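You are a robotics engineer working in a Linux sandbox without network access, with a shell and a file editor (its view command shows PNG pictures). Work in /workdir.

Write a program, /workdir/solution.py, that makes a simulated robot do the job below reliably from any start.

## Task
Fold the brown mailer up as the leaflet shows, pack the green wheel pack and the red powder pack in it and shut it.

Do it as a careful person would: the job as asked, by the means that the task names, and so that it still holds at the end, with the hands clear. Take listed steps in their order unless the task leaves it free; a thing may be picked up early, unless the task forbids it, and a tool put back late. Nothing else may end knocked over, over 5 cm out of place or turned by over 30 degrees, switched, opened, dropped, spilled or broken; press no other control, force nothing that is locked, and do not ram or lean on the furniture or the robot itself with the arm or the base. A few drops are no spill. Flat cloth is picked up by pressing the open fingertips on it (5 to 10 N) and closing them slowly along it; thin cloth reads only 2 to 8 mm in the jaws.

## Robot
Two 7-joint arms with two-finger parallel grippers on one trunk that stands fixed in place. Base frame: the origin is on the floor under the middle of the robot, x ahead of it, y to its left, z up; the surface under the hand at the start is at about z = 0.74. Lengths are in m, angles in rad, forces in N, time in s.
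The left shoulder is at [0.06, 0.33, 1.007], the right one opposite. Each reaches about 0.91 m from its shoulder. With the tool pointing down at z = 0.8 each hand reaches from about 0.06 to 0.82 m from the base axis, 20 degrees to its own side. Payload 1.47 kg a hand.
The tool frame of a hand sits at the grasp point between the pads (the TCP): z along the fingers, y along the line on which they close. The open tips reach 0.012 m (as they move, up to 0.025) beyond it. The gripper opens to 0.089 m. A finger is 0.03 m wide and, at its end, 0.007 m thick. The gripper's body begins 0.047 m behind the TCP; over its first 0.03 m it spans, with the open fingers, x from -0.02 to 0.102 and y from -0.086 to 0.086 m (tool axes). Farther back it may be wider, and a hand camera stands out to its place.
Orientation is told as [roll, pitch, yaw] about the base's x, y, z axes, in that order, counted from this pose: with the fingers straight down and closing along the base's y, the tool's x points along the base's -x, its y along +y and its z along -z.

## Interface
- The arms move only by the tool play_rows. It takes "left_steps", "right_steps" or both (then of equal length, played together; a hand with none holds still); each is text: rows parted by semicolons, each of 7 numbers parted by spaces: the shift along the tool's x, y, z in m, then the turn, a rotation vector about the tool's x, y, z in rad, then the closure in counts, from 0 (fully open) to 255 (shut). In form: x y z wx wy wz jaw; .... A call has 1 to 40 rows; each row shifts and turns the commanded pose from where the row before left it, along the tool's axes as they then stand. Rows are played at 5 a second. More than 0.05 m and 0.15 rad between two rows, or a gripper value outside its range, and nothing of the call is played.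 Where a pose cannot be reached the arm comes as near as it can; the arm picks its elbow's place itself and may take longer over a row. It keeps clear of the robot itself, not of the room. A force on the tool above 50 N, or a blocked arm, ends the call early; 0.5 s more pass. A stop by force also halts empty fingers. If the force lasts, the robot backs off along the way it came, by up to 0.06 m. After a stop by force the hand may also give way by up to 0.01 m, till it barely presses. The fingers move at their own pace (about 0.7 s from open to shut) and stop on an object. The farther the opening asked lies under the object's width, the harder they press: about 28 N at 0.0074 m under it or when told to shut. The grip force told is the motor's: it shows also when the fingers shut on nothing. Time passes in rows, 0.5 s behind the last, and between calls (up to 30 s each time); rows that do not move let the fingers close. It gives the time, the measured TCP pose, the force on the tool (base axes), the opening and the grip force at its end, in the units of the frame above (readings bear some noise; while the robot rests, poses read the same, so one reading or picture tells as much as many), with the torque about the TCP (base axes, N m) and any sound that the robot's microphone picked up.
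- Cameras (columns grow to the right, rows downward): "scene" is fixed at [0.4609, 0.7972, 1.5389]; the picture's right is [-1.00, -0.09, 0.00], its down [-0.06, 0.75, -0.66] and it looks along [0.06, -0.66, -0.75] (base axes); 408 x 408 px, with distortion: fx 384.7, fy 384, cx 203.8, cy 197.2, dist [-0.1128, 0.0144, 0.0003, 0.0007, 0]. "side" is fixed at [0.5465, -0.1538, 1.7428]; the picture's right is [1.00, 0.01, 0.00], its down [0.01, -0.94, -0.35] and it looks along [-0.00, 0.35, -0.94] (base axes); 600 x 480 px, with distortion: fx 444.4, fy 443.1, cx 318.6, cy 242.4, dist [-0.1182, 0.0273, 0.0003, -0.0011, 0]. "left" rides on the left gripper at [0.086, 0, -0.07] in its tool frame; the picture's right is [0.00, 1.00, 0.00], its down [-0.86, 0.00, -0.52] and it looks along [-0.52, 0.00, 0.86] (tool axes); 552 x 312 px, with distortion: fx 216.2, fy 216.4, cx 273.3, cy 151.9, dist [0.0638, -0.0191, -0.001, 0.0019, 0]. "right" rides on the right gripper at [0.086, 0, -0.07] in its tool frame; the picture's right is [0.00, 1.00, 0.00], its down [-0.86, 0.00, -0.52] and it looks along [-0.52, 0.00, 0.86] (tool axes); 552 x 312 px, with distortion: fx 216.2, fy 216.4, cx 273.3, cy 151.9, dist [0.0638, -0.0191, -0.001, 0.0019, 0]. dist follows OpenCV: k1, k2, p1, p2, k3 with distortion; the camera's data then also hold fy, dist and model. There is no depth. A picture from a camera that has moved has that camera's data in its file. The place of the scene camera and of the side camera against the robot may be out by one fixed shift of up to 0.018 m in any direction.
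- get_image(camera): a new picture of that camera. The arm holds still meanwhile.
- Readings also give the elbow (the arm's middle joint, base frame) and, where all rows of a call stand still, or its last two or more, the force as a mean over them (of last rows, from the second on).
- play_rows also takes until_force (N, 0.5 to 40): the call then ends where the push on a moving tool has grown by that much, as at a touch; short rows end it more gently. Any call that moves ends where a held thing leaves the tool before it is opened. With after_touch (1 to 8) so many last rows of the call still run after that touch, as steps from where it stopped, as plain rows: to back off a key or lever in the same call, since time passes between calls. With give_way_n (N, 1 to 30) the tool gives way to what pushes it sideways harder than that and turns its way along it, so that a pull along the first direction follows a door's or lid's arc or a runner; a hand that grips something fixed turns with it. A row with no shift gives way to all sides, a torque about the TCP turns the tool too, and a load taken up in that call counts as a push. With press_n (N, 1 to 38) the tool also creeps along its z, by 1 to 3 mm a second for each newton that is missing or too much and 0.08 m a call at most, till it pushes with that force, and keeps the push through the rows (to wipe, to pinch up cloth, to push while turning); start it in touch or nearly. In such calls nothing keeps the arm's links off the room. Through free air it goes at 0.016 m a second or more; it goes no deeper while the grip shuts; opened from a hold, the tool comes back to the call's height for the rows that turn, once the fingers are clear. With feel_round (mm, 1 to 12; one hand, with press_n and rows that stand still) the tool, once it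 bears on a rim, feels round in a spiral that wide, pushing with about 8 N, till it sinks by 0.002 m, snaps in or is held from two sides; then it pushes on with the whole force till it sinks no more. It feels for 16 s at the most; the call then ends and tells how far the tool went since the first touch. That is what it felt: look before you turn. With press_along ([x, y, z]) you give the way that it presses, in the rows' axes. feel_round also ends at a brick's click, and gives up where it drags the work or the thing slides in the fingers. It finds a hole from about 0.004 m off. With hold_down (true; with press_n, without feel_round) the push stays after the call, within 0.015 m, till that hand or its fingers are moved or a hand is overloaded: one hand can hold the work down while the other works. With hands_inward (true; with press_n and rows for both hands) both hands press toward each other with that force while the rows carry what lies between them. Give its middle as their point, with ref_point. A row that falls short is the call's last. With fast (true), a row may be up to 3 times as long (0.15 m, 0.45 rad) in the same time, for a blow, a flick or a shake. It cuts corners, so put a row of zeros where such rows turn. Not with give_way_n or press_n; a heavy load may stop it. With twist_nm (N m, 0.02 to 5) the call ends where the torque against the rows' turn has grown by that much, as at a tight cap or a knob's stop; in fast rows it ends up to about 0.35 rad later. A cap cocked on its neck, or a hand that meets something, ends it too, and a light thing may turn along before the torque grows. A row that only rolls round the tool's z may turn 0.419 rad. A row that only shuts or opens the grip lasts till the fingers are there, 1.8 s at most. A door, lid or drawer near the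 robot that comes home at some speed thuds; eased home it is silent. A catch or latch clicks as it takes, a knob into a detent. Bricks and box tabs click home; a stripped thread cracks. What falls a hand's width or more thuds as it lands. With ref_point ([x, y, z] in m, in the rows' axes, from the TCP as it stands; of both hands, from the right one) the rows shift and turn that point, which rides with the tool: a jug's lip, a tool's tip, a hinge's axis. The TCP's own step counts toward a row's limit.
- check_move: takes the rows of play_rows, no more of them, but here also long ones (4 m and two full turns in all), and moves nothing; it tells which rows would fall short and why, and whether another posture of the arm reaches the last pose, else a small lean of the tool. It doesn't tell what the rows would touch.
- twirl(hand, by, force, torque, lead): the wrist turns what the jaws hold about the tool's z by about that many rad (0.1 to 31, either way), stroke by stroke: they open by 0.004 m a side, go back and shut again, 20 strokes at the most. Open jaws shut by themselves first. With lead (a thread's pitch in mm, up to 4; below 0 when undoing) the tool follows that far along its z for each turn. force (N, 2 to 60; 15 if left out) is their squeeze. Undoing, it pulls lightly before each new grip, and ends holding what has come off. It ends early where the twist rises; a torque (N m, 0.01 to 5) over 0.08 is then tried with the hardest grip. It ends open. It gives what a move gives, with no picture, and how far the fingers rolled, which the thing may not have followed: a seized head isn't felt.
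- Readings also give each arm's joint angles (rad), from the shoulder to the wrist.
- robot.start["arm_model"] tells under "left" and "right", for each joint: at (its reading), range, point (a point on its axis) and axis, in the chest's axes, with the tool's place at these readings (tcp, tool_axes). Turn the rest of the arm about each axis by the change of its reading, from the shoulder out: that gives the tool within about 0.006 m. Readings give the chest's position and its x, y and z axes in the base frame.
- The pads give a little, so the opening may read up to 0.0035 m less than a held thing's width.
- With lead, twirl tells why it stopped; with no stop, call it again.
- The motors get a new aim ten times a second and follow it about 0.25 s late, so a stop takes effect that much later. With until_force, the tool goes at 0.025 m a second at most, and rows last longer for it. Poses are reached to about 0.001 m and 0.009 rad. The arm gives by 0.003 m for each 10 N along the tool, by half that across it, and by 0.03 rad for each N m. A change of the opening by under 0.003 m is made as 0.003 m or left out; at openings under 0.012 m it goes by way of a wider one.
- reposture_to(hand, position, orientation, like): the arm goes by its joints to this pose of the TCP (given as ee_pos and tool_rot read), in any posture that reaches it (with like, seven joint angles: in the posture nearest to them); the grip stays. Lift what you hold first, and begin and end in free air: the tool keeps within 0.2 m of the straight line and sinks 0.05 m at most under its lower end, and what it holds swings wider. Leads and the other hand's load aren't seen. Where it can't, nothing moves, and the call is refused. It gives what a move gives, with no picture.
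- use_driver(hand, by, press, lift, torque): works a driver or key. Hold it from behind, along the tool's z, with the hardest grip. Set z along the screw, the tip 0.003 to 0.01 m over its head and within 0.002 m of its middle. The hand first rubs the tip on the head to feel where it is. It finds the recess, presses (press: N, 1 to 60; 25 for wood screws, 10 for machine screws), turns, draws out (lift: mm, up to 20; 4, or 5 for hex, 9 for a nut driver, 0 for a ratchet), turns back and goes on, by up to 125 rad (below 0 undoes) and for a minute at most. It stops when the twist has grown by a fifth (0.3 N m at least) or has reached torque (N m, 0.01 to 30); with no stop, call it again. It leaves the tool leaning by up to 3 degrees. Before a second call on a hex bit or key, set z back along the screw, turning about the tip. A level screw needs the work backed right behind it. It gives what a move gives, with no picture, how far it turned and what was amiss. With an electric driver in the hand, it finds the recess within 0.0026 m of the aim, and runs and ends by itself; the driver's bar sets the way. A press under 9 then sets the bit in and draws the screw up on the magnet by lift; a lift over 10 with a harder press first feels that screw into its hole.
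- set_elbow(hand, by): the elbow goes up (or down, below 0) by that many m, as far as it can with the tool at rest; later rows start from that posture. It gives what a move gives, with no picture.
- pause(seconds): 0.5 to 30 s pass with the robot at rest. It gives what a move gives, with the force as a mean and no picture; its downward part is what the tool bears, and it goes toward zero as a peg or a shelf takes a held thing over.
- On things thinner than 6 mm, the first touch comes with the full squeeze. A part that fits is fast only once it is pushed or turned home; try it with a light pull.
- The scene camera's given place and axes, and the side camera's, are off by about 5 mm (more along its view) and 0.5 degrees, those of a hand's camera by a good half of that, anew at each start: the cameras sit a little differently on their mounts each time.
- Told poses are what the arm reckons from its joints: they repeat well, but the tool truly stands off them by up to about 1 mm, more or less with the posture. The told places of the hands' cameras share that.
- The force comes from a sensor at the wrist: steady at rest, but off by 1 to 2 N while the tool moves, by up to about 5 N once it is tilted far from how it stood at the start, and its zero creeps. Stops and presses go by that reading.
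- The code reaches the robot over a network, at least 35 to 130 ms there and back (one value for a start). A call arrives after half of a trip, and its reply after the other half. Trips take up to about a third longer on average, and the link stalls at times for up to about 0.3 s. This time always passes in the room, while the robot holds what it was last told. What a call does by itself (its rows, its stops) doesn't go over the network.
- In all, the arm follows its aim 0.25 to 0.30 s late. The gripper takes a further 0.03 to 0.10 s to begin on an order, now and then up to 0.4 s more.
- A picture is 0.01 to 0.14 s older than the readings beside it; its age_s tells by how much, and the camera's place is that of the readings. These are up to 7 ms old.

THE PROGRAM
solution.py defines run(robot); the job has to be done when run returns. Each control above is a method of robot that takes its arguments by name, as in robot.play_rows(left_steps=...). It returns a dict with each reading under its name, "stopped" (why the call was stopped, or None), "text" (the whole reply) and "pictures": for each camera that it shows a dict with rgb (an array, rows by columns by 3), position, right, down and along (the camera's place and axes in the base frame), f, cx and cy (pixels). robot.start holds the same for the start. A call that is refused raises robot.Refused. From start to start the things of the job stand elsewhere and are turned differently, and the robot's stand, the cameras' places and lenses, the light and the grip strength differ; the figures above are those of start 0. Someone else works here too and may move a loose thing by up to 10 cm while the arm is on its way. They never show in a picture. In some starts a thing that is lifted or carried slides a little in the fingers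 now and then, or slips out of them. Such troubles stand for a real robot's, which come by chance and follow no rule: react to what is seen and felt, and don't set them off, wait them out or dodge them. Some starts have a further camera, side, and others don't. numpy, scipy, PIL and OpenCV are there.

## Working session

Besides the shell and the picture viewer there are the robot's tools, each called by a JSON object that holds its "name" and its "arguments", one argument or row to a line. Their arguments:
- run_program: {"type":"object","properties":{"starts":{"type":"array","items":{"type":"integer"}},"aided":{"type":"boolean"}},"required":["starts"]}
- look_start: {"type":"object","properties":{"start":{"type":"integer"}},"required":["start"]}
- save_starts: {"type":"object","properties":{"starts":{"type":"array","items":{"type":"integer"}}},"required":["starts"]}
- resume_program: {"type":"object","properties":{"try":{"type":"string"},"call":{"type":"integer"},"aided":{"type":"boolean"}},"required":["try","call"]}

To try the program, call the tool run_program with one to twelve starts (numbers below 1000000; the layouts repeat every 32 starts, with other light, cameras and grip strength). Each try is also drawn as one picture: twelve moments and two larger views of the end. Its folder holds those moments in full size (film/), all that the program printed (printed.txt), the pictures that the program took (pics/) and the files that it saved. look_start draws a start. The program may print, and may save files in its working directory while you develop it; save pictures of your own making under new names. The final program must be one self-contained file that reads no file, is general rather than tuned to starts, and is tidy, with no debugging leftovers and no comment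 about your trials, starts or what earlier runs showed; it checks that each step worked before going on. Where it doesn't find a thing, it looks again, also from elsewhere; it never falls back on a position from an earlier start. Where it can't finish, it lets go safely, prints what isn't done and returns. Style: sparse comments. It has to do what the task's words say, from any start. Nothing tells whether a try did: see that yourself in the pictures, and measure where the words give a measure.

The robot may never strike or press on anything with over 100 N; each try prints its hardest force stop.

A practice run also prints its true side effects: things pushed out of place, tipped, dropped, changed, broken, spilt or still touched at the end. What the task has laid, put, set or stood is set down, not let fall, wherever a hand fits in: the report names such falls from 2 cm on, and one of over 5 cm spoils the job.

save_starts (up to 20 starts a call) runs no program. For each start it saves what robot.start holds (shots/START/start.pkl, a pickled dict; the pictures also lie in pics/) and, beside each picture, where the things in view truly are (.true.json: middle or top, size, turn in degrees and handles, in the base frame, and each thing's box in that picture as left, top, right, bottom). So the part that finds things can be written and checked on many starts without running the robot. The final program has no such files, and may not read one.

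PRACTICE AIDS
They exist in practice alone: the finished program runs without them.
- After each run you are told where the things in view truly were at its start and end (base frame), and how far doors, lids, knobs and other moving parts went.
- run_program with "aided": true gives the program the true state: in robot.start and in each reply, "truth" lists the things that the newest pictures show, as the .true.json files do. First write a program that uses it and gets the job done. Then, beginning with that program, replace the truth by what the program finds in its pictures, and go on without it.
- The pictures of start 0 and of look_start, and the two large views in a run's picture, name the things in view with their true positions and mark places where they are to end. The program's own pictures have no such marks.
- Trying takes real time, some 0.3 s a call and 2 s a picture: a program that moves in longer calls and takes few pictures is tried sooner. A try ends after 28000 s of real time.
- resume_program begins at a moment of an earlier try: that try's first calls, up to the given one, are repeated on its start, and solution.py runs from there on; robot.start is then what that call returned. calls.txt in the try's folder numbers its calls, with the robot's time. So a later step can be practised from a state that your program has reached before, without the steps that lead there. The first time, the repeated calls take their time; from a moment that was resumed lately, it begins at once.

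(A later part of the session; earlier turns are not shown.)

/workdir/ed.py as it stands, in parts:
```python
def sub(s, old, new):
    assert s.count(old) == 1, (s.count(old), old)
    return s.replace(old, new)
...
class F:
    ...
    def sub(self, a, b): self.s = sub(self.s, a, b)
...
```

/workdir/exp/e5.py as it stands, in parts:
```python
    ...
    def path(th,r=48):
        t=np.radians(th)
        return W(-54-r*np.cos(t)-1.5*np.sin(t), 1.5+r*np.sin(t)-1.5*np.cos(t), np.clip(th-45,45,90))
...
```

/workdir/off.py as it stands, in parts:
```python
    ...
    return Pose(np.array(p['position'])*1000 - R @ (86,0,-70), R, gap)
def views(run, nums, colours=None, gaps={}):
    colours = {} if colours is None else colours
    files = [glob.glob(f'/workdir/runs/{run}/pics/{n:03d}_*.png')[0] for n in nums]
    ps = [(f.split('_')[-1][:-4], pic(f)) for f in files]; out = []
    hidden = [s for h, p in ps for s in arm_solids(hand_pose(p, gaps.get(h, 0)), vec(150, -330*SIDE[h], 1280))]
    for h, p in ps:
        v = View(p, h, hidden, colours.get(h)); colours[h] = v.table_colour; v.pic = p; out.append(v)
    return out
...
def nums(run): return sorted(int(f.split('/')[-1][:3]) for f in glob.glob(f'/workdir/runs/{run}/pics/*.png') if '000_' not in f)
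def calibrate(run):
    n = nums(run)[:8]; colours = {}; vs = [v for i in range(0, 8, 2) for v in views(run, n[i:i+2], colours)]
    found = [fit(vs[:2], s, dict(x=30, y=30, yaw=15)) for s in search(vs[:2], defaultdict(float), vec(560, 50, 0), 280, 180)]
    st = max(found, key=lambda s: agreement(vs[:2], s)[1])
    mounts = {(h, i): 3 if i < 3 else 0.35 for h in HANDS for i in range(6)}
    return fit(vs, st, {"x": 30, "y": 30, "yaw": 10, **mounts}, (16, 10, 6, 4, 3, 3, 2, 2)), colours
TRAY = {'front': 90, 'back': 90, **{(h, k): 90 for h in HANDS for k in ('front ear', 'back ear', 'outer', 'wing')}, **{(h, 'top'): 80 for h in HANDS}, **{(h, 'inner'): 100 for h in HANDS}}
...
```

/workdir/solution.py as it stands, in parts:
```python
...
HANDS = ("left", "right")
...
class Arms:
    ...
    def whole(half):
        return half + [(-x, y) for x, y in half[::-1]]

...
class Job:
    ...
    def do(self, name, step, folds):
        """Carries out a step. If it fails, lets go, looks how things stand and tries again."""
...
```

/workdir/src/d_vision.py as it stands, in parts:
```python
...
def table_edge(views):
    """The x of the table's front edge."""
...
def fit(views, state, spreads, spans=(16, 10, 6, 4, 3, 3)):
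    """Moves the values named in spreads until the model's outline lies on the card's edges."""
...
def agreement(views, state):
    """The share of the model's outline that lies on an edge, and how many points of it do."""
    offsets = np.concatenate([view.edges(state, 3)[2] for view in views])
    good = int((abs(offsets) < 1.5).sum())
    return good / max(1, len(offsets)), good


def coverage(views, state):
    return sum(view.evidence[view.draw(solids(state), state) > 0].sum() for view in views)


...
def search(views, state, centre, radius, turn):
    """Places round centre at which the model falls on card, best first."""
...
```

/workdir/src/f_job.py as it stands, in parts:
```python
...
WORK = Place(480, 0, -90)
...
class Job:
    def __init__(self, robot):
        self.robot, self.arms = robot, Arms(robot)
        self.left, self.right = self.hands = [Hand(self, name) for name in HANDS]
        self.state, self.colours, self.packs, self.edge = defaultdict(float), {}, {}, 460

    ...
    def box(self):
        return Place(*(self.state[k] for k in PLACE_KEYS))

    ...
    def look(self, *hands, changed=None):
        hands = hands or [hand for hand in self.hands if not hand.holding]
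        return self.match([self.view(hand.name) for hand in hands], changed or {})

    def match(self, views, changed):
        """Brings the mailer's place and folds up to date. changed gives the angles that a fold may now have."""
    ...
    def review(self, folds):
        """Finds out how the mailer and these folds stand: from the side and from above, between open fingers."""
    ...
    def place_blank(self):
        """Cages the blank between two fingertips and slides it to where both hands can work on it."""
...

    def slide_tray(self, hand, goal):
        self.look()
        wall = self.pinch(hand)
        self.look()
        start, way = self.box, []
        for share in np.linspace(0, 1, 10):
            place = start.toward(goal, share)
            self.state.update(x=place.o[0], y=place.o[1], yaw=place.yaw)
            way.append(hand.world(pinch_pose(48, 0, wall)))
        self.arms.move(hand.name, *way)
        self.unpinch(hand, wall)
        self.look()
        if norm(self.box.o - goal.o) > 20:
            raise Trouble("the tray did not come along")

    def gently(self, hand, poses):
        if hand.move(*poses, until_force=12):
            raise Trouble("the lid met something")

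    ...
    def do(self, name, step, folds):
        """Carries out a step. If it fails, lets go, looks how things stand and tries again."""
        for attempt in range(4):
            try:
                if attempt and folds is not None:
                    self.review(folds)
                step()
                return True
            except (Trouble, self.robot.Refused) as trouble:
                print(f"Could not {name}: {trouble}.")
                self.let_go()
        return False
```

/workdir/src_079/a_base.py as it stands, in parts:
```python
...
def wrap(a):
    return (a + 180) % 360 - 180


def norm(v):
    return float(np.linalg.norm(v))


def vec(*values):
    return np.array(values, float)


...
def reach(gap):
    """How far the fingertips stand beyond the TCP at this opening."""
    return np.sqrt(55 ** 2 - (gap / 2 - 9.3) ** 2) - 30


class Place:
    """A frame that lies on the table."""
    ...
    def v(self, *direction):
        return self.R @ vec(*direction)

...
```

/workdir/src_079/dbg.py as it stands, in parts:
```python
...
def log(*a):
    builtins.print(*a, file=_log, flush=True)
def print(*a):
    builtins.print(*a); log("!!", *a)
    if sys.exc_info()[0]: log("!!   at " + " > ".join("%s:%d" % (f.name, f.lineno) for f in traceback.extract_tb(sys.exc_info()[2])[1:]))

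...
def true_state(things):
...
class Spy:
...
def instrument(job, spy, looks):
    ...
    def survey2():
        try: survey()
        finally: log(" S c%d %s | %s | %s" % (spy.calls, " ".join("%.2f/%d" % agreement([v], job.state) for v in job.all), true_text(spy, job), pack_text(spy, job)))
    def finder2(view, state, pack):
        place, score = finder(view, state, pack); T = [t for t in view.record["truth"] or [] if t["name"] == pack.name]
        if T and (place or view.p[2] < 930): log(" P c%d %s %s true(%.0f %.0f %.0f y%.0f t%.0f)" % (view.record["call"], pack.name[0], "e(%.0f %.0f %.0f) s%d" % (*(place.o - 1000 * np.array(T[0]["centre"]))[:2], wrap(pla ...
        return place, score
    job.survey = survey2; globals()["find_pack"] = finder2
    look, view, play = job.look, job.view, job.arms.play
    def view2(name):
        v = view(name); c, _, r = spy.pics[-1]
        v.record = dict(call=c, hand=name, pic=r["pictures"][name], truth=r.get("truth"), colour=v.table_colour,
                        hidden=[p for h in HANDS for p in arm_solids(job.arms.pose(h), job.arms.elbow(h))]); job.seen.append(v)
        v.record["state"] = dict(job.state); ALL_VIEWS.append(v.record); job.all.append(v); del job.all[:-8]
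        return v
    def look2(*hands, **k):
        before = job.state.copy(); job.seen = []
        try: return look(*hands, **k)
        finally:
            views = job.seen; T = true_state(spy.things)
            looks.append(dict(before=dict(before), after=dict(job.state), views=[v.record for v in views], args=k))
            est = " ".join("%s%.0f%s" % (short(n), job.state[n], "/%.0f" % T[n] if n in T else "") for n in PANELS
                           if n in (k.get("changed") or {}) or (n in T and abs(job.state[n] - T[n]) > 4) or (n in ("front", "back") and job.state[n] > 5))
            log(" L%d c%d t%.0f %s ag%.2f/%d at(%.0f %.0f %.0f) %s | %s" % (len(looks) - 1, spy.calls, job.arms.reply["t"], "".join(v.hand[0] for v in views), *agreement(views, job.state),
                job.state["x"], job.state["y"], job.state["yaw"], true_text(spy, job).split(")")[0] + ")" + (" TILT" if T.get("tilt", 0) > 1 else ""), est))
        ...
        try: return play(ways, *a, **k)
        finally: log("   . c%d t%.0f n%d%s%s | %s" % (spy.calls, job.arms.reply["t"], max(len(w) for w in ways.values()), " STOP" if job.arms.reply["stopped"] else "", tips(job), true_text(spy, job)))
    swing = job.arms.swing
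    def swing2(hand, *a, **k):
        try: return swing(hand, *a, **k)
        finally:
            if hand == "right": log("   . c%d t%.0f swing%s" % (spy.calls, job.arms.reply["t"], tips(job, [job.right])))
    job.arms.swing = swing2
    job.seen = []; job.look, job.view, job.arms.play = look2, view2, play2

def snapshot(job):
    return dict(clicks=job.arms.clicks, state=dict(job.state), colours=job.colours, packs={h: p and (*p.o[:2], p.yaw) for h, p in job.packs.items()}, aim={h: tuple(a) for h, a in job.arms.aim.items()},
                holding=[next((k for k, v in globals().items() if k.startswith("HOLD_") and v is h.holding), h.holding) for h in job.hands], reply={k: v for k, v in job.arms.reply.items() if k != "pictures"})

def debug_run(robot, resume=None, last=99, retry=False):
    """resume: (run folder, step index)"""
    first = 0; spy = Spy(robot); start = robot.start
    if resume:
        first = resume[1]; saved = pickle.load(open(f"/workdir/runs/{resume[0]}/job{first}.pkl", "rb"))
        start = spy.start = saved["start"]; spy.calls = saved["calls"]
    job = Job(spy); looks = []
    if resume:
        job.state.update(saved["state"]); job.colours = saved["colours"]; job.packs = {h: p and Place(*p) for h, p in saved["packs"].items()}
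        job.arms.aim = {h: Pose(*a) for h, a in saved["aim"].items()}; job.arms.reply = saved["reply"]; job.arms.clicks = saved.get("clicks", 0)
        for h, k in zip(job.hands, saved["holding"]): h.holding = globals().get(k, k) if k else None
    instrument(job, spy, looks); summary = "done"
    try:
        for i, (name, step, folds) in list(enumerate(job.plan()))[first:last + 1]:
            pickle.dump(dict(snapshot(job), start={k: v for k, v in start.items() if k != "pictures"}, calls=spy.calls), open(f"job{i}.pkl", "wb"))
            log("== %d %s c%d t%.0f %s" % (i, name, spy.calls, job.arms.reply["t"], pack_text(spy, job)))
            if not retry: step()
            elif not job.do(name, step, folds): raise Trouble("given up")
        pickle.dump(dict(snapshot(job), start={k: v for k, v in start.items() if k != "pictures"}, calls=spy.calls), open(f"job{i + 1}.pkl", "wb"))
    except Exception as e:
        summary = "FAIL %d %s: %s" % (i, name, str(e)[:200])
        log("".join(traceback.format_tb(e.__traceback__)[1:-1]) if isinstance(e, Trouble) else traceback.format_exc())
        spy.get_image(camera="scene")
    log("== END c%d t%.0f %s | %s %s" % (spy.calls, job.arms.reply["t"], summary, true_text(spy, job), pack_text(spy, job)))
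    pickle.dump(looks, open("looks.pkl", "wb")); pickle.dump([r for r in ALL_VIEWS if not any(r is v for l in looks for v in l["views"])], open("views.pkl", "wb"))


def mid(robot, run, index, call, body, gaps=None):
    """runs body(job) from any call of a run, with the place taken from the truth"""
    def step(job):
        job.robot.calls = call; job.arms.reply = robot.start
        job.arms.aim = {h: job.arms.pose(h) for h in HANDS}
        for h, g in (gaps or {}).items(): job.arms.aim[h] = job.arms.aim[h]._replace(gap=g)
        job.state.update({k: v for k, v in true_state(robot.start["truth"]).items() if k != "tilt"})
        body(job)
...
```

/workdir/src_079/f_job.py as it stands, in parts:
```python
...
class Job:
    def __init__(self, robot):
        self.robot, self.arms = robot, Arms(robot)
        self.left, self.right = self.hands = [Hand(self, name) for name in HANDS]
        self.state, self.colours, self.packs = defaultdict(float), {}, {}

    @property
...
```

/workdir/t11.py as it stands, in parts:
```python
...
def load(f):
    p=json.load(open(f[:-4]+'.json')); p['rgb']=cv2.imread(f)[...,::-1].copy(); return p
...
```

```bash
cd /workdir; cat > dr.py <<'E'
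import glob, re, sys, numpy as np
from collections import defaultdict
D = defaultdict(list)
for f in glob.glob(f'/workdir/runs/{sys.argv[1]}*/log.txt'):
    last = None
    for l in open(f):
        m = re.search(r' at\((\S+) (\S+) (\S+)\)', l)
        if m: last = [float(v) for v in m.groups()]
        m = re.match(r'== (\d+) ', l)
        if m and last: D[int(m[1])].append(last)
for k in sorted(D): a = np.array(D[k]); print(k, a.min(0), a.max(0), end=' | ')
E
python3 dr.py 078
```

```text
1 [479.  -2. -92.] [483.   6. -89.] | 2 [483.  -3. -89.] [489.   3. -86.] | 3 [482.  -2. -89.] [488.   5. -87.] | 4 [483.  -3. -89.] [488.   6. -86.] | 5 [483.  -3. -89.] [488.   6. -86.] | 6 [484.  -2. -89.] [489.   5. -86.] | 7 [484.  -2. -89.] [489.   5. -86.] | 8 [485.  -2. -89.] [489.   5. -87.] | 9 [486.  -2. -89.] [491.  13. -86.] | 10 [487.  -3. -88.] [492.  12. -86.] | 11 [486.  -2. -89.] [492.  12. -86.] | 12 [486.  -3. -88.] [492.  12. -86.] | 13 [486.  -2. -88.] [492.  13. -85.] | 14 [568.  -2. -91.] [571.   1. -90.] | 15 [567.  -2. -91.] [573.   2. -89.] | 16 [565.  -3. -91.] [574.   2. -89.] | 17 [568.  -2. -92.] [578.   3. -89.] | 
```

```bash
cd /workdir; python3 - <<'E'
from ed import F
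with F('f_job.py') as f:
    f.sub("self.state, self.colours, self.packs, self.edge = defaultdict(float), {}, {}, 460",
          "self.state, self.colours, self.packs = defaultdict(float), {}, {}\n        self.edge, self.site = 460, WORK")
    f.sub('''    def slide_tray(self, hand, goal):
        self.look()
''', '''    def slide_tray(self, hand, goal):
        self.site = goal
        self.look()
''')
    f.sub('''    def gently(self''', '''    def bring_back(self):
        """Returns the mailer to its place if it has wandered. The flat lid lies near the end of the reach."""
        distance, turn = (12, 5) if self.state["back"] < 60 else (35, 12)
        if norm(self.box.o - self.site.o) > distance or abs(wrap(self.box.yaw - self.site.yaw)) > turn:
            if self.state["front"] < 25:
                self.place_blank()
            elif self.state["front"] > 60 and self.state["lid"] < 20:
                self.slide_tray(self.left, self.site)

    def gently(self''')
    f.sub('''                    self.review(folds)
                step()''', '''                    self.review(folds)
                    self.bring_back()
                step()''')
with F('dbg.py') as f:
    f.sub("look, view, play = job.look, job.view, job.arms.play", "look, view, play = job.match, job.view, job.arms.play")
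    f.sub('''    def look2(*hands, **k):
        before = job.state.copy(); job.seen = []
        try: return look(*hands, **k)
        finally:
            views = job.seen; T = true_state(spy.things)''', '''    def look2(views, changed):
        before = job.state.copy(); k = dict(changed=changed)
        try: return look(views, changed)
        finally:
            T = true_state(spy.things)''')
    f.sub("job.look, job.view, job.arms.play = look2", "job.match, job.view, job.arms.play = look2")
    f.sub("; job.seen.append(v)", "")
    f.sub('log(" S c%d %s | %s | %s" % (spy.calls,', 'log(" S c%d edge%d %s | %s | %s" % (spy.calls, job.edge,')
    f.sub("return dict(clicks=job.arms.clicks,", "return dict(edge=job.edge, site=(*job.site.o[:2], job.site.yaw), clicks=job.arms.clicks,")
    f.sub('''job.arms.clicks = saved.get("clicks", 0)''', '''job.arms.clicks = saved.get("clicks", 0)
        job.edge, job.site = saved.get("edge", 397), Place(*saved.get("site", (480, 0, -90)))''')
    f.sub("colour=v.table_colour,", "colour=v.table_colour, edge=job.edge,")
E
sed -i 's/r\[.colour.\])$/r["colour"], r.get("edge", 397))/' lt.py
sed -i 's/def views(run, nums, colours=None, gaps={}):/def views(run, nums, colours=None, gaps={}, edge=397):/; s/View(p, h, hidden, colours.get(h))/View(p, h, hidden, colours.get(h), edge)/' off.py
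cat > t34.py <<'E'
exec(open('/workdir/off.py').read())
import os
for d in sorted(glob.glob('/workdir/runs/07[89]*')):
    run = os.path.basename(d); n = nums(run)[:2]; col = {}
    e = table_edge(views(run, n, col, edge=460)); vs = views(run, n, col, edge=e)
    found = [fit(vs, s, dict(x=30, y=30, yaw=15)) for s in search(vs, defaultdict(float), vec(560, 50, 0), 280, 180)]
    sc = sorted(((coverage(vs, s) + 20 * agreement(vs, s)[1], coverage(vs, s)) for s in found), reverse=True)
    print(int(run.split('start')[1]) % 32, 'edge', e, '%.2f' % (sc[0][1] / sum((v.evidence > 0).sum() for v in vs)), '2nd %.2f' % (sc[1][0] / sc[0][0]), [np.round(c, 2) for c in col.values()], end=' | ')
E
python3 t34.py | sed 's/array(//g; s/, dtype=float32)//g'
```

```text
0 edge 296 0.97 2nd 1.00 [[0.07, 0.14], [0.1 , 0.16]] | 10 edge 336 0.94 2nd 0.80 [[0.07, 0.12], [0.07, 0.12]] | 11 edge 390 0.96 2nd 0.57 [[0.08, 0.15], [0.01, 0.11]] | 12 edge 338 0.96 2nd 1.00 [[0.08, 0.15], [0.05, 0.15]] | 13 edge 342 0.94 2nd 1.00 [[0.08, 0.12], [0.07, 0.12]] | 14 edge 386 0.91 2nd 1.00 [[0.01, 0.08], [0.04, 0.11]] | 15 edge 396 0.94 2nd 0.50 [[0.06, 0.11], [0.09, 0.11]] | 17 edge 390 0.92 2nd 0.99 [[0.07, 0.11], [0.07, 0.09]] | 2 edge 342 0.96 2nd 0.99 [[0.07, 0.11], [0.08, 0.13]] | 7 edge 394 0.97 2nd 0.84 [[0.08, 0.1 ], [0.04, 0.1 ]] | 8 edge 388 0.95 2nd 0.99 [[0.05, 0.07], [0.01, 0.05]] | 9 edge 344 0.97 2nd 0.71 [[0.02, 0.09], [0.04, 0.12]] | 1 edge 392 0.90 2nd 0.65 [[0.09, 0.12], [0.05, 0.12]] | 3 edge 342 0.92 2nd 1.00 [[0.03, 0.07], [0.03, 0.07]] | 4 edge 342 0.93 2nd 1.00 [[0.  , 0.06], [0.07, 0.1 ]] | 5 edge 390 0.95 2nd 0.45 [[0.06, 0.1 ], [0.03, 0.08]] | 6 edge 294 0.95 2nd 1.00 [[0.05, 0.07], [0.06, 0.09]] | 16 edge 294 0.95 2nd 1.00 [[0.08, 0.16], [0.03, 0.11]] | 18 edge 442 0.96 2nd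 0.79 [[0.02, 0.06], [0.03, 0.04]] | 19 edge 394 0.96 2nd 1.00 [[0.05, 0.1 ], [0.03, 0.11]] | 20 edge 290 0.97 2nd 1.00 [[-0.02,  0.1 ], [-0.02,  0.09]] | 21 edge 390 0.94 2nd 0.59 [[0.06, 0.12], [0.06, 0.14]] | 22 edge 336 0.97 2nd 1.00 [[0.03, 0.1 ], [0.12, 0.16]] | 23 edge 340 0.97 2nd 1.00 [[0.03, 0.09], [0.07, 0.07]] | 
```

```bash
cd /workdir; cat x.sh; cat > t35.py <<'E'
exec(open('/workdir/off.py').read())
run = '079_start54'
st, col = calibrate(run); st.update(TRAY, x=573, y=0, yaw=-91, lid=0, tuck=0)
print({k: round(v, 2) for k, v in st.items() if isinstance(k, tuple) and isinstance(k[1], int)})
start = pickle.load(open('shots/22/start.pkl', 'rb')); start.pop('pictures')
pickle.dump(dict(start=start, calls=335, state=dict(st), colours=col, packs={}, aim={}, reply=start, holding=[None, None], clicks=4, edge=336, site=(570, 0, -90)), open(f'runs/{run}/job16.pkl', 'wb'))
E
python3 t35.py | sed 's/np.float64//g'; cat src/[a-g]_*.py src/dbg.py > solution.py; cat >> solution.py <<'E'


def run(robot):
    if robot.start["t"] < 100:
        return debug_run(robot, retry=True)
    def body(job):
        job.state.update({(h, k): v for h in HANDS for k, v in (("top", 80), ("inner", 100))})
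        for entry in Job.whole(job)[16:]:
            job.do(*entry)
    Job.whole = Job.plan
    mid(robot, "079_start54", 16, 335, body, gaps=dict(left=0, right=0))
E
python3 -c "import solution"
```

```text
#!/bin/bash
# x.sh file : src + dbg + experiment file (defines run)
cd /workdir; cat src/[a-g]_*.py src/dbg.py $1 > solution.py; python3 -c "import solution"
{('left', 0): (-0.8), ('left', 1): (1.5), ('left', 2): (5.27), ('left', 3): (0.0), ('left', 4): (0.36), ('left', 5): (-0.48), ('right', 0): (-2.93), ('right', 1): (0.54), ('right', 2): (5.83), ('right', 3): (0.05), ('right', 4): (0.1), ('right', 5): (-0.22)}
```

{"name": "run_program", "arguments": {
  "starts": [36,50,54,56,57,58,59,60,61,62,63,18],
  "aided": true
}}

```text
start 36: the program ran to its end; ended at 786 s after 337 calls; force stops 0; side effects: none; picture: runs/080_start36/film.png
truly, at the start (base frame, m): brown mailer middle [0.547, 0.012, 0.741], turned -104.0 degrees; green wheel pack middle [0.6, 0.312, 0.75], turned -20.0 degrees; brown mailer inside top [0.551, 0.011, 0.743], turned -104.0 degrees; red powder pack middle [0.57, -0.27, 0.749], turned 171.0 degrees; brown mailer right inner wall middle [0.502, -0.166, 0.741], turned to 0.0 degrees (shut 90.0, open 0.0); brown mailer right wall top middle [0.51, -0.133, 0.741], turned to 0.0 degrees (shut 90.0, open 0.0); brown mailer right front ear middle [0.44, -0.068, 0.741], turned to -0.0 degrees (shut 90.0, open 0.0); brown mailer right outer wall middle [0.519, -0.099, 0.741], turned to -0.0 degrees (shut 90.0, open 0.0); brown mailer left front ear middle [0.492, 0.133, 0.741], turned to -0.0 degrees (shut 90.0, open 0.0); brown mailer right back ear middle [0.603, -0.109, 0.741], turned to 0.0 degrees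 (shut 90.0, open 0.0); brown mailer front wall middle [0.465, 0.033, 0.741], turned to 0.0 degrees (shut 90.0, open 0.0); brown mailer left outer wall middle [0.576, 0.123, 0.741], turned to -0.0 degrees (shut 90.0, open 0.0); brown mailer left wall top middle [0.584, 0.157, 0.741], turned to 0.0 degrees (shut 90.0, open 0.0); brown mailer left inner wall middle [0.593, 0.19, 0.741], turned to 0.0 degrees (shut 90.0, open 0.0); brown mailer right lid wing middle [0.688, -0.122, 0.741], turned to 0.0 degrees (shut 90.0, open 0.0); brown mailer left back ear middle [0.655, 0.092, 0.741], turned to 0.0 degrees (shut 90.0, open 0.0)
truly, at the end (base frame, m): brown mailer middle [0.572, 0.002, 0.741], turned -91.0 degrees; green wheel pack middle [0.573, 0.033, 0.753], turned 3.0 degrees; brown mailer inside top [0.576, 0.002, 0.743], turned -91.0 degrees; red powder pack middle [0.573, -0.036, 0.752], turned 175.0 degrees; brown mailer right wall top middle [0.571, -0.078, 0.805], turned to 84.2 degrees (shut 90.0, open 0.0); brown mailer left wall top middle [0.574, 0.082, 0.805], turned to 84.7 degrees (shut 90.0, open 0.0); brown mailer right lid wing middle [0.572, -0.069, 0.781], turned to 92.2 degrees (shut 90.0, open 0.0); brown mailer right outer wall middle [0.571, -0.082, 0.773], turned to 89.6 degrees (shut 90.0, open 0.0); brown mailer left lid wing middle [0.575, 0.073, 0.781], turned to 92.1 degrees (shut 90.0, open 0.0); brown mailer right inner wall middle [0.571, -0.075, 0.774], turned to 95.1 degrees (shut 90.0, open 0.0); brown mailer right front ear middle [0.541, -0.078, 0.772], turned to 89.5 degrees (shut 90.0, open 0.0); brown mailer left outer wall middle [0.574, 0.085, 0.773], turned to 89.6 degrees (shut 90.0, open 0.0); brown mailer left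 inner wall middle [0.574, 0.078, 0.774], turned to 94.6 degrees (shut 90.0, open 0.0); brown mailer left front ear middle [0.543, 0.082, 0.772], turned to 89.5 degrees (shut 90.0, open 0.0); brown mailer right back ear middle [0.601, -0.079, 0.771], turned to 89.5 degrees (shut 90.0, open 0.0); brown mailer left back ear middle [0.604, 0.081, 0.771], turned to 89.5 degrees (shut 90.0, open 0.0)
truly, parts that move: brown mailer right inner wall turns from 90 (shut) to 0 (open) degrees: 0 at the start, 0 to 108.8 on the way, 95.1 at the end; brown mailer right wall top turns from 90 (shut) to 0 (open) degrees: 0 at the start, 0 to 84.2 on the way, 84.2 at the end; brown mailer right front ear turns from 90 (shut) to 0 (open) degrees: -0 at the start, -0 to 144.2 on the way, 89.5 at the end; brown mailer right outer wall turns from 90 (shut) to 0 (open) degrees: -0 at the start, -0 to 90.4 on the way, 89.6 at the end; brown mailer left front ear turns from 90 (shut) to 0 (open) degrees: -0 at the start, -0 to 144.6 on the way, 89.5 at the end; brown mailer right back ear turns from 90 (shut) to 0 (open) degrees: 0 at the start, -1.6 to 142.4 on the way, 89.5 at the end; brown mailer front wall turns from 90 (shut) to 0 (open) degrees: 0 at the start, 0 to 132.4 on the way, 89.9 at the end; brown mailer left outer wall turns from 90 (shut) to 0 (open) degrees: -0 at the start, -0 to 90.4 on the way, 89.6 at the end

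start 50: the program ran to its end; ended at 660 s after 319 calls; force stops 0; side effects: none; picture: runs/080_start50/film.png
truly, at the start (base frame, m): brown mailer middle [0.581, 0.054, 0.741], turned -88.0 degrees; green wheel pack middle [0.692, 0.29, 0.75], turned 37.0 degrees; brown mailer inside top [0.585, 0.054, 0.743], turned -88.0 degrees; red powder pack middle [0.63, -0.276, 0.749], turned -20.0 degrees; brown mailer left front ear middle [0.494, 0.156, 0.741], turned to -0.0 degrees (shut 90.0, open 0.0); brown mailer left inner wall middle [0.576, 0.238, 0.741], turned to 0.0 degrees (shut 90.0, open 0.0); brown mailer left wall top middle [0.577, 0.204, 0.741], turned to 0.0 degrees (shut 90.0, open 0.0); brown mailer left outer wall middle [0.578, 0.169, 0.741], turned to -0.0 degrees (shut 90.0, open 0.0); brown mailer front wall middle [0.496, 0.052, 0.741], turned to 0.0 degrees (shut 90.0, open 0.0); brown mailer left back ear middle [0.663, 0.16, 0.741], turned to 0.0 degrees (shut 90.0, open 0.0)
truly, at the end (base frame, m): brown mailer middle [0.496, -0.001, 0.741], turned -86.0 degrees; green wheel pack middle [0.692, 0.29, 0.75], turned 37.0 degrees; brown mailer inside top [0.5, 0.0, 0.743], turned -86.0 degrees; red powder pack middle [0.63, -0.276, 0.749], turned -20.0 degrees; brown mailer right lid wing middle [0.559, -0.092, 0.857], turned to 1.1 degrees (shut 90.0, open 0.0); brown mailer left lid wing middle [0.548, 0.098, 0.857], turned to 0.0 degrees (shut 90.0, open 0.0); brown mailer right wall top middle [0.502, -0.081, 0.805], turned to 80.8 degrees (shut 90.0, open 0.0); brown mailer left inner wall middle [0.486, 0.16, 0.806], turned to 1.3 degrees (shut 90.0, open 0.0); brown mailer tuck flap middle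 [0.556, 0.003, 0.937], turned to -0.0 degrees (shut 90.0, open 0.0); brown mailer left wall top middle [0.488, 0.134, 0.783], turned to 1.2 degrees (shut 90.0, open 0.0); brown mailer lid middle [0.554, 0.003, 0.857], turned to 0.4 degrees (shut 90.0, open 0.0); brown mailer right outer wall middle [0.502, -0.084, 0.773], turned to 89.6 degrees (shut 90.0, open 0.0); brown mailer right front ear middle [0.47, -0.082, 0.772], turned to 89.5 degrees (shut 90.0, open 0.0); brown mailer right inner wall middle [0.501, -0.077, 0.775], turned to 98.5 degrees (shut 90.0, open 0.0); brown mailer right back ear middle [0.533, -0.079, 0.772], turned to 89.5 degrees (shut 90.0, open 0.0); brown mailer left front ear middle [0.46, 0.08, 0.772], turned to 83.2 degrees (shut 90.0, open 0.0)
truly, parts that move: brown mailer left front ear turns from 90 (shut) to 0 (open) degrees: -0 at the start, -2.7 to 140.7 on the way, 83.2 at the end; brown mailer left inner wall turns from 90 (shut) to 0 (open) degrees: 0 at the start, 0 to 6.7 on the way, 1.3 at the end; brown mailer left wall top turns from 90 (shut) to 0 (open) degrees: 0 at the start, -0.5 to 7.4 on the way, 1.2 at the end; brown mailer left outer wall turns from 90 (shut) to 0 (open) degrees: -0 at the start, -0 to 39.3 on the way, 39.3 at the end; brown mailer front wall turns from 90 (shut) to 0 (open) degrees: 0 at the start, -1.6 to 133.7 on the way, 88.1 at the end; brown mailer left back ear turns from 90 (shut) to 0 (open) degrees: 0 at the start, -1.1 to 142.4 on the way, 84.2 at the end; brown mailer right wall top turns from 90 (shut) to 0 (open) degrees: 0 at the start, 0 to 80.8 on the way, 80.8 at the end; brown mailer right inner wall turns from 90 (shut) to 0 (open) degrees: 0 at the start, 0 to 110.5 on the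 way, 98.5 at the end
Could not raise the front wall: the front stands at 0 degrees.
Could not raise the front wall: the front stands at 9 degrees.
Could not raise the left side: the mailer is not seen.
Could not raise the left side: the mailer is not seen.
Could not raise the left side: the mailer is not seen.
Could not raise the left side: the mailer is not seen.

start 54: the program ran to its end; ended at 808 s after 341 calls; force stops 0; side effects: none; picture: runs/080_start54/film.png
truly, at the start (base frame, m): brown mailer middle [0.564, 0.103, 0.741], turned -123.0 degrees; green wheel pack middle [0.579, 0.419, 0.75], turned -11.0 degrees; brown mailer inside top [0.568, 0.101, 0.743], turned -123.0 degrees; red powder pack middle [0.555, -0.249, 0.749], turned -167.0 degrees; brown mailer right inner wall middle [0.466, -0.052, 0.741], turned to 0.0 degrees (shut 90.0, open 0.0); brown mailer right wall top middle [0.484, -0.023, 0.741], turned to 0.0 degrees (shut 90.0, open 0.0); brown mailer right outer wall middle [0.503, 0.006, 0.741], turned to -0.0 degrees (shut 90.0, open 0.0); brown mailer right back ear middle [0.58, -0.029, 0.741], turned to 0.0 degrees (shut 90.0, open 0.0); brown mailer right front ear middle [0.438, 0.061, 0.741], turned to -0.0 degrees (shut 90.0, open 0.0); brown mailer right lid wing middle [0.656, -0.068, 0.741], turned to 0.0 degrees (shut 90.0, open 0.0); brown mailer front wall middle [0.493, 0.149, 0.741], turned to 0.0 degrees (shut 90.0, open 0.0); brown mailer left front ear middle [0.549, 0.236, 0.741], turned to -0.0 degrees (shut 90.0, open 0.0); brown mailer back wall middle [0.637, 0.057, 0.741], turned to -0.0 degrees (shut 90.0, open 0.0); brown mailer lid middle [0.707, 0.012, 0.741], turned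 to -0.0 degrees (shut 90.0, open 0.0); brown mailer left outer wall middle [0.626, 0.2, 0.741], turned to -0.0 degrees (shut 90.0, open 0.0); brown mailer left wall top middle [0.645, 0.23, 0.741], turned to 0.0 degrees (shut 90.0, open 0.0)
truly, at the end (base frame, m): brown mailer middle [0.568, 0.004, 0.741], turned -90.0 degrees; green wheel pack middle [0.57, 0.035, 0.753], turned 5.0 degrees; red powder pack middle [0.57, -0.034, 0.752], turned 178.0 degrees; brown mailer right wall top middle [0.568, -0.076, 0.805], turned to 84.3 degrees (shut 90.0, open 0.0); brown mailer left wall top middle [0.568, 0.084, 0.805], turned to 81.4 degrees (shut 90.0, open 0.0); brown mailer right lid wing middle [0.57, -0.068, 0.781], turned to 90.5 degrees (shut 90.0, open 0.0); brown mailer right outer wall middle [0.568, -0.079, 0.773], turned to 89.6 degrees (shut 90.0, open 0.0); brown mailer right inner wall middle [0.568, -0.072, 0.774], turned to 95.0 degrees (shut 90.0, open 0.0); brown mailer left lid wing middle [0.569, 0.075, 0.781], turned to 91.9 degrees (shut 90.0, open 0.0); brown mailer right front ear middle [0.538, -0.076, 0.772], turned to 89.5 degrees (shut 90.0, open 0.0); brown mailer left outer wall middle [0.568, 0.088, 0.773], turned to 89.6 degrees (shut 90.0, open 0.0); brown mailer left inner wall middle [0.568, 0.081, 0.775], turned to 97.9 degrees (shut 90.0, open 0.0); brown mailer left front ear middle [0.537, 0.084, 0.772], turned to 89.5 degrees (shut 90.0, open 0.0); brown mailer left back ear middle [0.598, 0.084, 0.772], turned to 89.5 degrees (shut 90.0, open 0.0); brown mailer lid middle [0.569, 0.004, 0.804], turned to 90.6 degrees (shut 90.0, open 0.0); brown mailer tuck flap middle [0.517, 0.004, 0.775], turned to 89.0 degrees (shut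 90.0, open 0.0)
truly, parts that move: brown mailer right inner wall turns from 90 (shut) to 0 (open) degrees: 0 at the start, 0 to 109.4 on the way, 95 at the end; brown mailer right wall top turns from 90 (shut) to 0 (open) degrees: 0 at the start, 0 to 84.3 on the way, 84.3 at the end; brown mailer right outer wall turns from 90 (shut) to 0 (open) degrees: -0 at the start, -0 to 90.4 on the way, 89.6 at the end; brown mailer right back ear turns from 90 (shut) to 0 (open) degrees: 0 at the start, -2 to 142.1 on the way, 89.5 at the end; brown mailer right front ear turns from 90 (shut) to 0 (open) degrees: -0 at the start, -0 to 145.2 on the way, 89.5 at the end; brown mailer right lid wing turns from 90 (shut) to 0 (open) degrees: 0 at the start, -0.7 to 152.5 on the way, 90.5 at the end; brown mailer front wall turns from 90 (shut) to 0 (open) degrees: 0 at the start, 0 to 132.7 on the way, 90 at the end; brown mailer left front ear turns from 90 (shut) to 0 (open) degrees: -0 at the start, -0 to 145.6 on the way, 89.5 at the end

start 56: the program ran to its end; ended at 863 s after 354 calls; force stops 0; side effects: none; picture: runs/080_start56/film.png
truly, at the start (base frame, m): brown mailer middle [0.572, 0.174, 0.741], turned 158.0 degrees; green wheel pack middle [0.595, 0.44, 0.75], turned 101.0 degrees; brown mailer inside top [0.57, 0.17, 0.743], turned 158.0 degrees; red powder pack middle [0.534, -0.215, 0.749], turned 82.0 degrees; brown mailer tuck flap middle [0.476, -0.057, 0.741], turned to -0.0 degrees (shut 90.0, open 0.0); brown mailer lid middle [0.507, 0.017, 0.741], turned to -0.0 degrees (shut 90.0, open 0.0); brown mailer right lid wing middle [0.419, 0.053, 0.741], turned to 0.0 degrees (shut 90.0, open 0.0); brown mailer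 left lid wing middle [0.595, -0.019, 0.741], turned to 0.0 degrees (shut 90.0, open 0.0); brown mailer back wall middle [0.539, 0.095, 0.741], turned to -0.0 degrees (shut 90.0, open 0.0); brown mailer right back ear middle [0.444, 0.136, 0.741], turned to 0.0 degrees (shut 90.0, open 0.0); brown mailer right inner wall middle [0.402, 0.244, 0.741], turned to 0.0 degrees (shut 90.0, open 0.0); brown mailer left back ear middle [0.636, 0.057, 0.741], turned to 0.0 degrees (shut 90.0, open 0.0); brown mailer right wall top middle [0.433, 0.231, 0.741], turned to 0.0 degrees (shut 90.0, open 0.0); brown mailer right outer wall middle [0.466, 0.218, 0.741], turned to -0.0 degrees (shut 90.0, open 0.0); brown mailer right front ear middle [0.508, 0.291, 0.741], turned to -0.0 degrees (shut 90.0, open 0.0); brown mailer left outer wall middle [0.678, 0.13, 0.741], turned to -0.0 degrees (shut 90.0, open 0.0)
truly, at the end (base frame, m): brown mailer middle [0.572, 0.0, 0.741], turned -90.0 degrees; green wheel pack middle [0.573, 0.031, 0.753], turned -175.0 degrees; brown mailer inside top [0.576, 0.0, 0.743], turned -90.0 degrees; red powder pack middle [0.573, -0.037, 0.752], turned -2.0 degrees; brown mailer right wall top middle [0.571, -0.08, 0.805], turned to 85.4 degrees (shut 90.0, open 0.0); brown mailer left wall top middle [0.572, 0.08, 0.805], turned to 85.7 degrees (shut 90.0, open 0.0); brown mailer right lid wing middle [0.573, -0.071, 0.78], turned to 93.5 degrees (shut 90.0, open 0.0); brown mailer right outer wall middle [0.571, -0.083, 0.773], turned to 89.6 degrees (shut 90.0, open 0.0); brown mailer left lid wing middle [0.574, 0.071, 0.78], turned to 93.1 degrees (shut 90.0, open 0.0); brown mailer right inner wall middle [0.571, -0.076, 0.774], turned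 to 94.0 degrees (shut 90.0, open 0.0); brown mailer right front ear middle [0.541, -0.08, 0.772], turned to 89.5 degrees (shut 90.0, open 0.0); brown mailer left outer wall middle [0.572, 0.084, 0.773], turned to 89.6 degrees (shut 90.0, open 0.0); brown mailer left inner wall middle [0.572, 0.076, 0.774], turned to 93.6 degrees (shut 90.0, open 0.0); brown mailer left front ear middle [0.542, 0.08, 0.772], turned to 89.5 degrees (shut 90.0, open 0.0); brown mailer right back ear middle [0.601, -0.08, 0.772], turned to 89.5 degrees (shut 90.0, open 0.0); brown mailer left back ear middle [0.602, 0.08, 0.772], turned to 89.5 degrees (shut 90.0, open 0.0)
truly, parts that move: brown mailer tuck flap turns from 90 (shut) to 0 (open) degrees: -0 at the start, -0 to 124.4 on the way, 88.5 at the end; brown mailer lid turns from 90 (shut) to 0 (open) degrees: -0 at the start, -3.4 to 91.1 on the way, 91.1 at the end; brown mailer right lid wing turns from 90 (shut) to 0 (open) degrees: 0 at the start, -0.6 to 157 on the way, 93.5 at the end; brown mailer left lid wing turns from 90 (shut) to 0 (open) degrees: 0 at the start, 0 to 156 on the way, 93.1 at the end; brown mailer back wall turns from 90 (shut) to 0 (open) degrees: -0 at the start, -0 to 90.9 on the way, 90.2 at the end; brown mailer right back ear turns from 90 (shut) to 0 (open) degrees: 0 at the start, -1.6 to 144.9 on the way, 89.5 at the end; brown mailer right inner wall turns from 90 (shut) to 0 (open) degrees: 0 at the start, 0 to 108.9 on the way, 94 at the end; brown mailer left back ear turns from 90 (shut) to 0 (open) degrees: 0 at the start, -1.6 to 141.1 on the way, 89.5 at the end

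start 57: the program ran to its end; ended at 812 s after 340 calls; force stops 0; side effects: none; picture: runs/080_start57/film.png
truly, at the start (base frame, m): brown mailer middle [0.547, -0.02, 0.741], turned -143.0 degrees; green wheel pack middle [0.638, 0.235, 0.75], turned -166.0 degrees; brown mailer inside top [0.549, -0.023, 0.743], turned -143.0 degrees; red powder pack middle [0.585, -0.353, 0.749], turned 137.0 degrees; brown mailer right back ear middle [0.514, -0.149, 0.741], turned to 0.0 degrees (shut 90.0, open 0.0); brown mailer right lid wing middle [0.572, -0.213, 0.741], turned to 0.0 degrees (shut 90.0, open 0.0); brown mailer right wall top middle [0.426, -0.109, 0.741], turned to 0.0 degrees (shut 90.0, open 0.0); brown mailer right inner wall middle [0.399, -0.13, 0.741], turned to 0.0 degrees (shut 90.0, open 0.0); brown mailer right outer wall middle [0.454, -0.088, 0.741], turned to -0.0 degrees (shut 90.0, open 0.0); brown mailer back wall middle [0.598, -0.088, 0.741], turned to -0.0 degrees (shut 90.0, open 0.0); brown mailer lid middle [0.648, -0.156, 0.741], turned to -0.0 degrees (shut 90.0, open 0.0); brown mailer right front ear middle [0.413, -0.014, 0.741], turned to -0.0 degrees (shut 90.0, open 0.0); brown mailer tuck flap middle [0.696, -0.22, 0.741], turned to -0.0 degrees (shut 90.0, open 0.0); brown mailer front wall middle [0.496, 0.049, 0.741], turned to 0.0 degrees (shut 90.0, open 0.0); brown mailer left front ear middle [0.58, 0.11, 0.741], turned to -0.0 degrees (shut 90.0, open 0.0); brown mailer left lid wing middle [0.724, -0.099, 0.741], turned to 0.0 degrees (shut 90.0, open 0.0)
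truly, at the end (base frame, m): brown mailer middle [0.574, -0.001, 0.741], turned -92.0 degrees; green wheel pack middle [0.577, 0.03, 0.753], turned -179.0 degrees; brown mailer inside top [0.578, -0.002, 0.743], turned -92.0 degrees; red powder pack middle [0.576, -0.038, 0.752], turned 175.0 degrees; brown mailer right wall top middle [0.571, -0.082, 0.805], turned to 84.2 degrees (shut 90.0, open 0.0); brown mailer left wall top middle [0.578, 0.079, 0.805], turned to 82.2 degrees (shut 90.0, open 0.0); brown mailer right lid wing middle [0.573, -0.072, 0.78], turned to 92.5 degrees (shut 90.0, open 0.0); brown mailer right outer wall middle [0.571, -0.085, 0.773], turned to 89.6 degrees (shut 90.0, open 0.0); brown mailer left lid wing middle [0.579, 0.069, 0.78], turned to 92.7 degrees (shut 90.0, open 0.0); brown mailer right inner wall middle [0.571, -0.078, 0.774], turned to 95.1 degrees (shut 90.0, open 0.0); brown mailer right front ear middle [0.541, -0.08, 0.772], turned to 89.5 degrees (shut 90.0, open 0.0); brown mailer left outer wall middle [0.578, 0.082, 0.773], turned to 89.6 degrees (shut 90.0, open 0.0); brown mailer left inner wall middle [0.577, 0.075, 0.774], turned to 97.1 degrees (shut 90.0, open 0.0); brown mailer left front ear middle [0.548, 0.08, 0.772], turned to 89.5 degrees (shut 90.0, open 0.0); brown mailer right back ear middle [0.601, -0.083, 0.772], turned to 89.5 degrees (shut 90.0, open 0.0); brown mailer left back ear middle [0.608, 0.077, 0.772], turned to 89.5 degrees (shut 90.0, open 0.0)
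truly, parts that move: brown mailer right back ear turns from 90 (shut) to 0 (open) degrees: 0 at the start, -1.3 to 144.3 on the way, 89.5 at the end; brown mailer right lid wing turns from 90 (shut) to 0 (open) degrees: 0 at the start, -0.5 to 155.6 on the way, 92.5 at the end; brown mailer right wall top turns from 90 (shut) to 0 (open) degrees: 0 at the start, 0 to 84.2 on the way, 84.2 at the end; brown mailer right inner wall turns from 90 (shut) to 0 (open) degrees: 0 at the start, 0 to 109.4 on the way, 95.1 at the end; brown mailer right outer wall turns from 90 (shut) to 0 (open) degrees: -0 at the start, -0 to 90.4 on the way, 89.6 at the end; brown mailer back wall turns from 90 (shut) to 0 (open) degrees: -0 at the start, -0 to 90.9 on the way, 90.2 at the end; brown mailer lid turns from 90 (shut) to 0 (open) degrees: -0 at the start, -4.1 to 91.3 on the way, 91.3 at the end; brown mailer right front ear turns from 90 (shut) to 0 (open) degrees: -0 at the start, -0 to 143.2 on the way, 89.5 at the end

start 58: the program ran to its end; ended at 867 s after 373 calls; force stops 0; side effects: none; picture: runs/080_start58/film.png
truly, at the start (base frame, m): brown mailer middle [0.573, 0.153, 0.741], turned -66.0 degrees; green wheel pack middle [0.605, 0.449, 0.75], turned -123.0 degrees; brown mailer inside top [0.577, 0.154, 0.743], turned -66.0 degrees; red powder pack middle [0.643, -0.176, 0.749], turned -131.0 degrees; brown mailer left inner wall middle [0.497, 0.321, 0.741], turned to 0.0 degrees (shut 90.0, open 0.0); brown mailer left wall top middle [0.512, 0.289, 0.741], turned to 0.0 degrees (shut 90.0, open 0.0); brown mailer left outer wall middle [0.526, 0.258, 0.741], turned to -0.0 degrees (shut 90.0, open 0.0); brown mailer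 left front ear middle [0.454, 0.213, 0.741], turned to -0.0 degrees (shut 90.0, open 0.0); brown mailer right front ear middle [0.539, 0.024, 0.741], turned to -0.0 degrees (shut 90.0, open 0.0); brown mailer left back ear middle [0.607, 0.282, 0.741], turned to 0.0 degrees (shut 90.0, open 0.0); brown mailer right inner wall middle [0.649, -0.015, 0.741], turned to 0.0 degrees (shut 90.0, open 0.0); brown mailer right wall top middle [0.635, 0.016, 0.741], turned to 0.0 degrees (shut 90.0, open 0.0); brown mailer front wall middle [0.495, 0.118, 0.741], turned to 0.0 degrees (shut 90.0, open 0.0); brown mailer right outer wall middle [0.62, 0.048, 0.741], turned to -0.0 degrees (shut 90.0, open 0.0); brown mailer back wall middle [0.651, 0.188, 0.741], turned to -0.0 degrees (shut 90.0, open 0.0); brown mailer left lid wing middle [0.689, 0.309, 0.741], turned to 0.0 degrees (shut 90.0, open 0.0)
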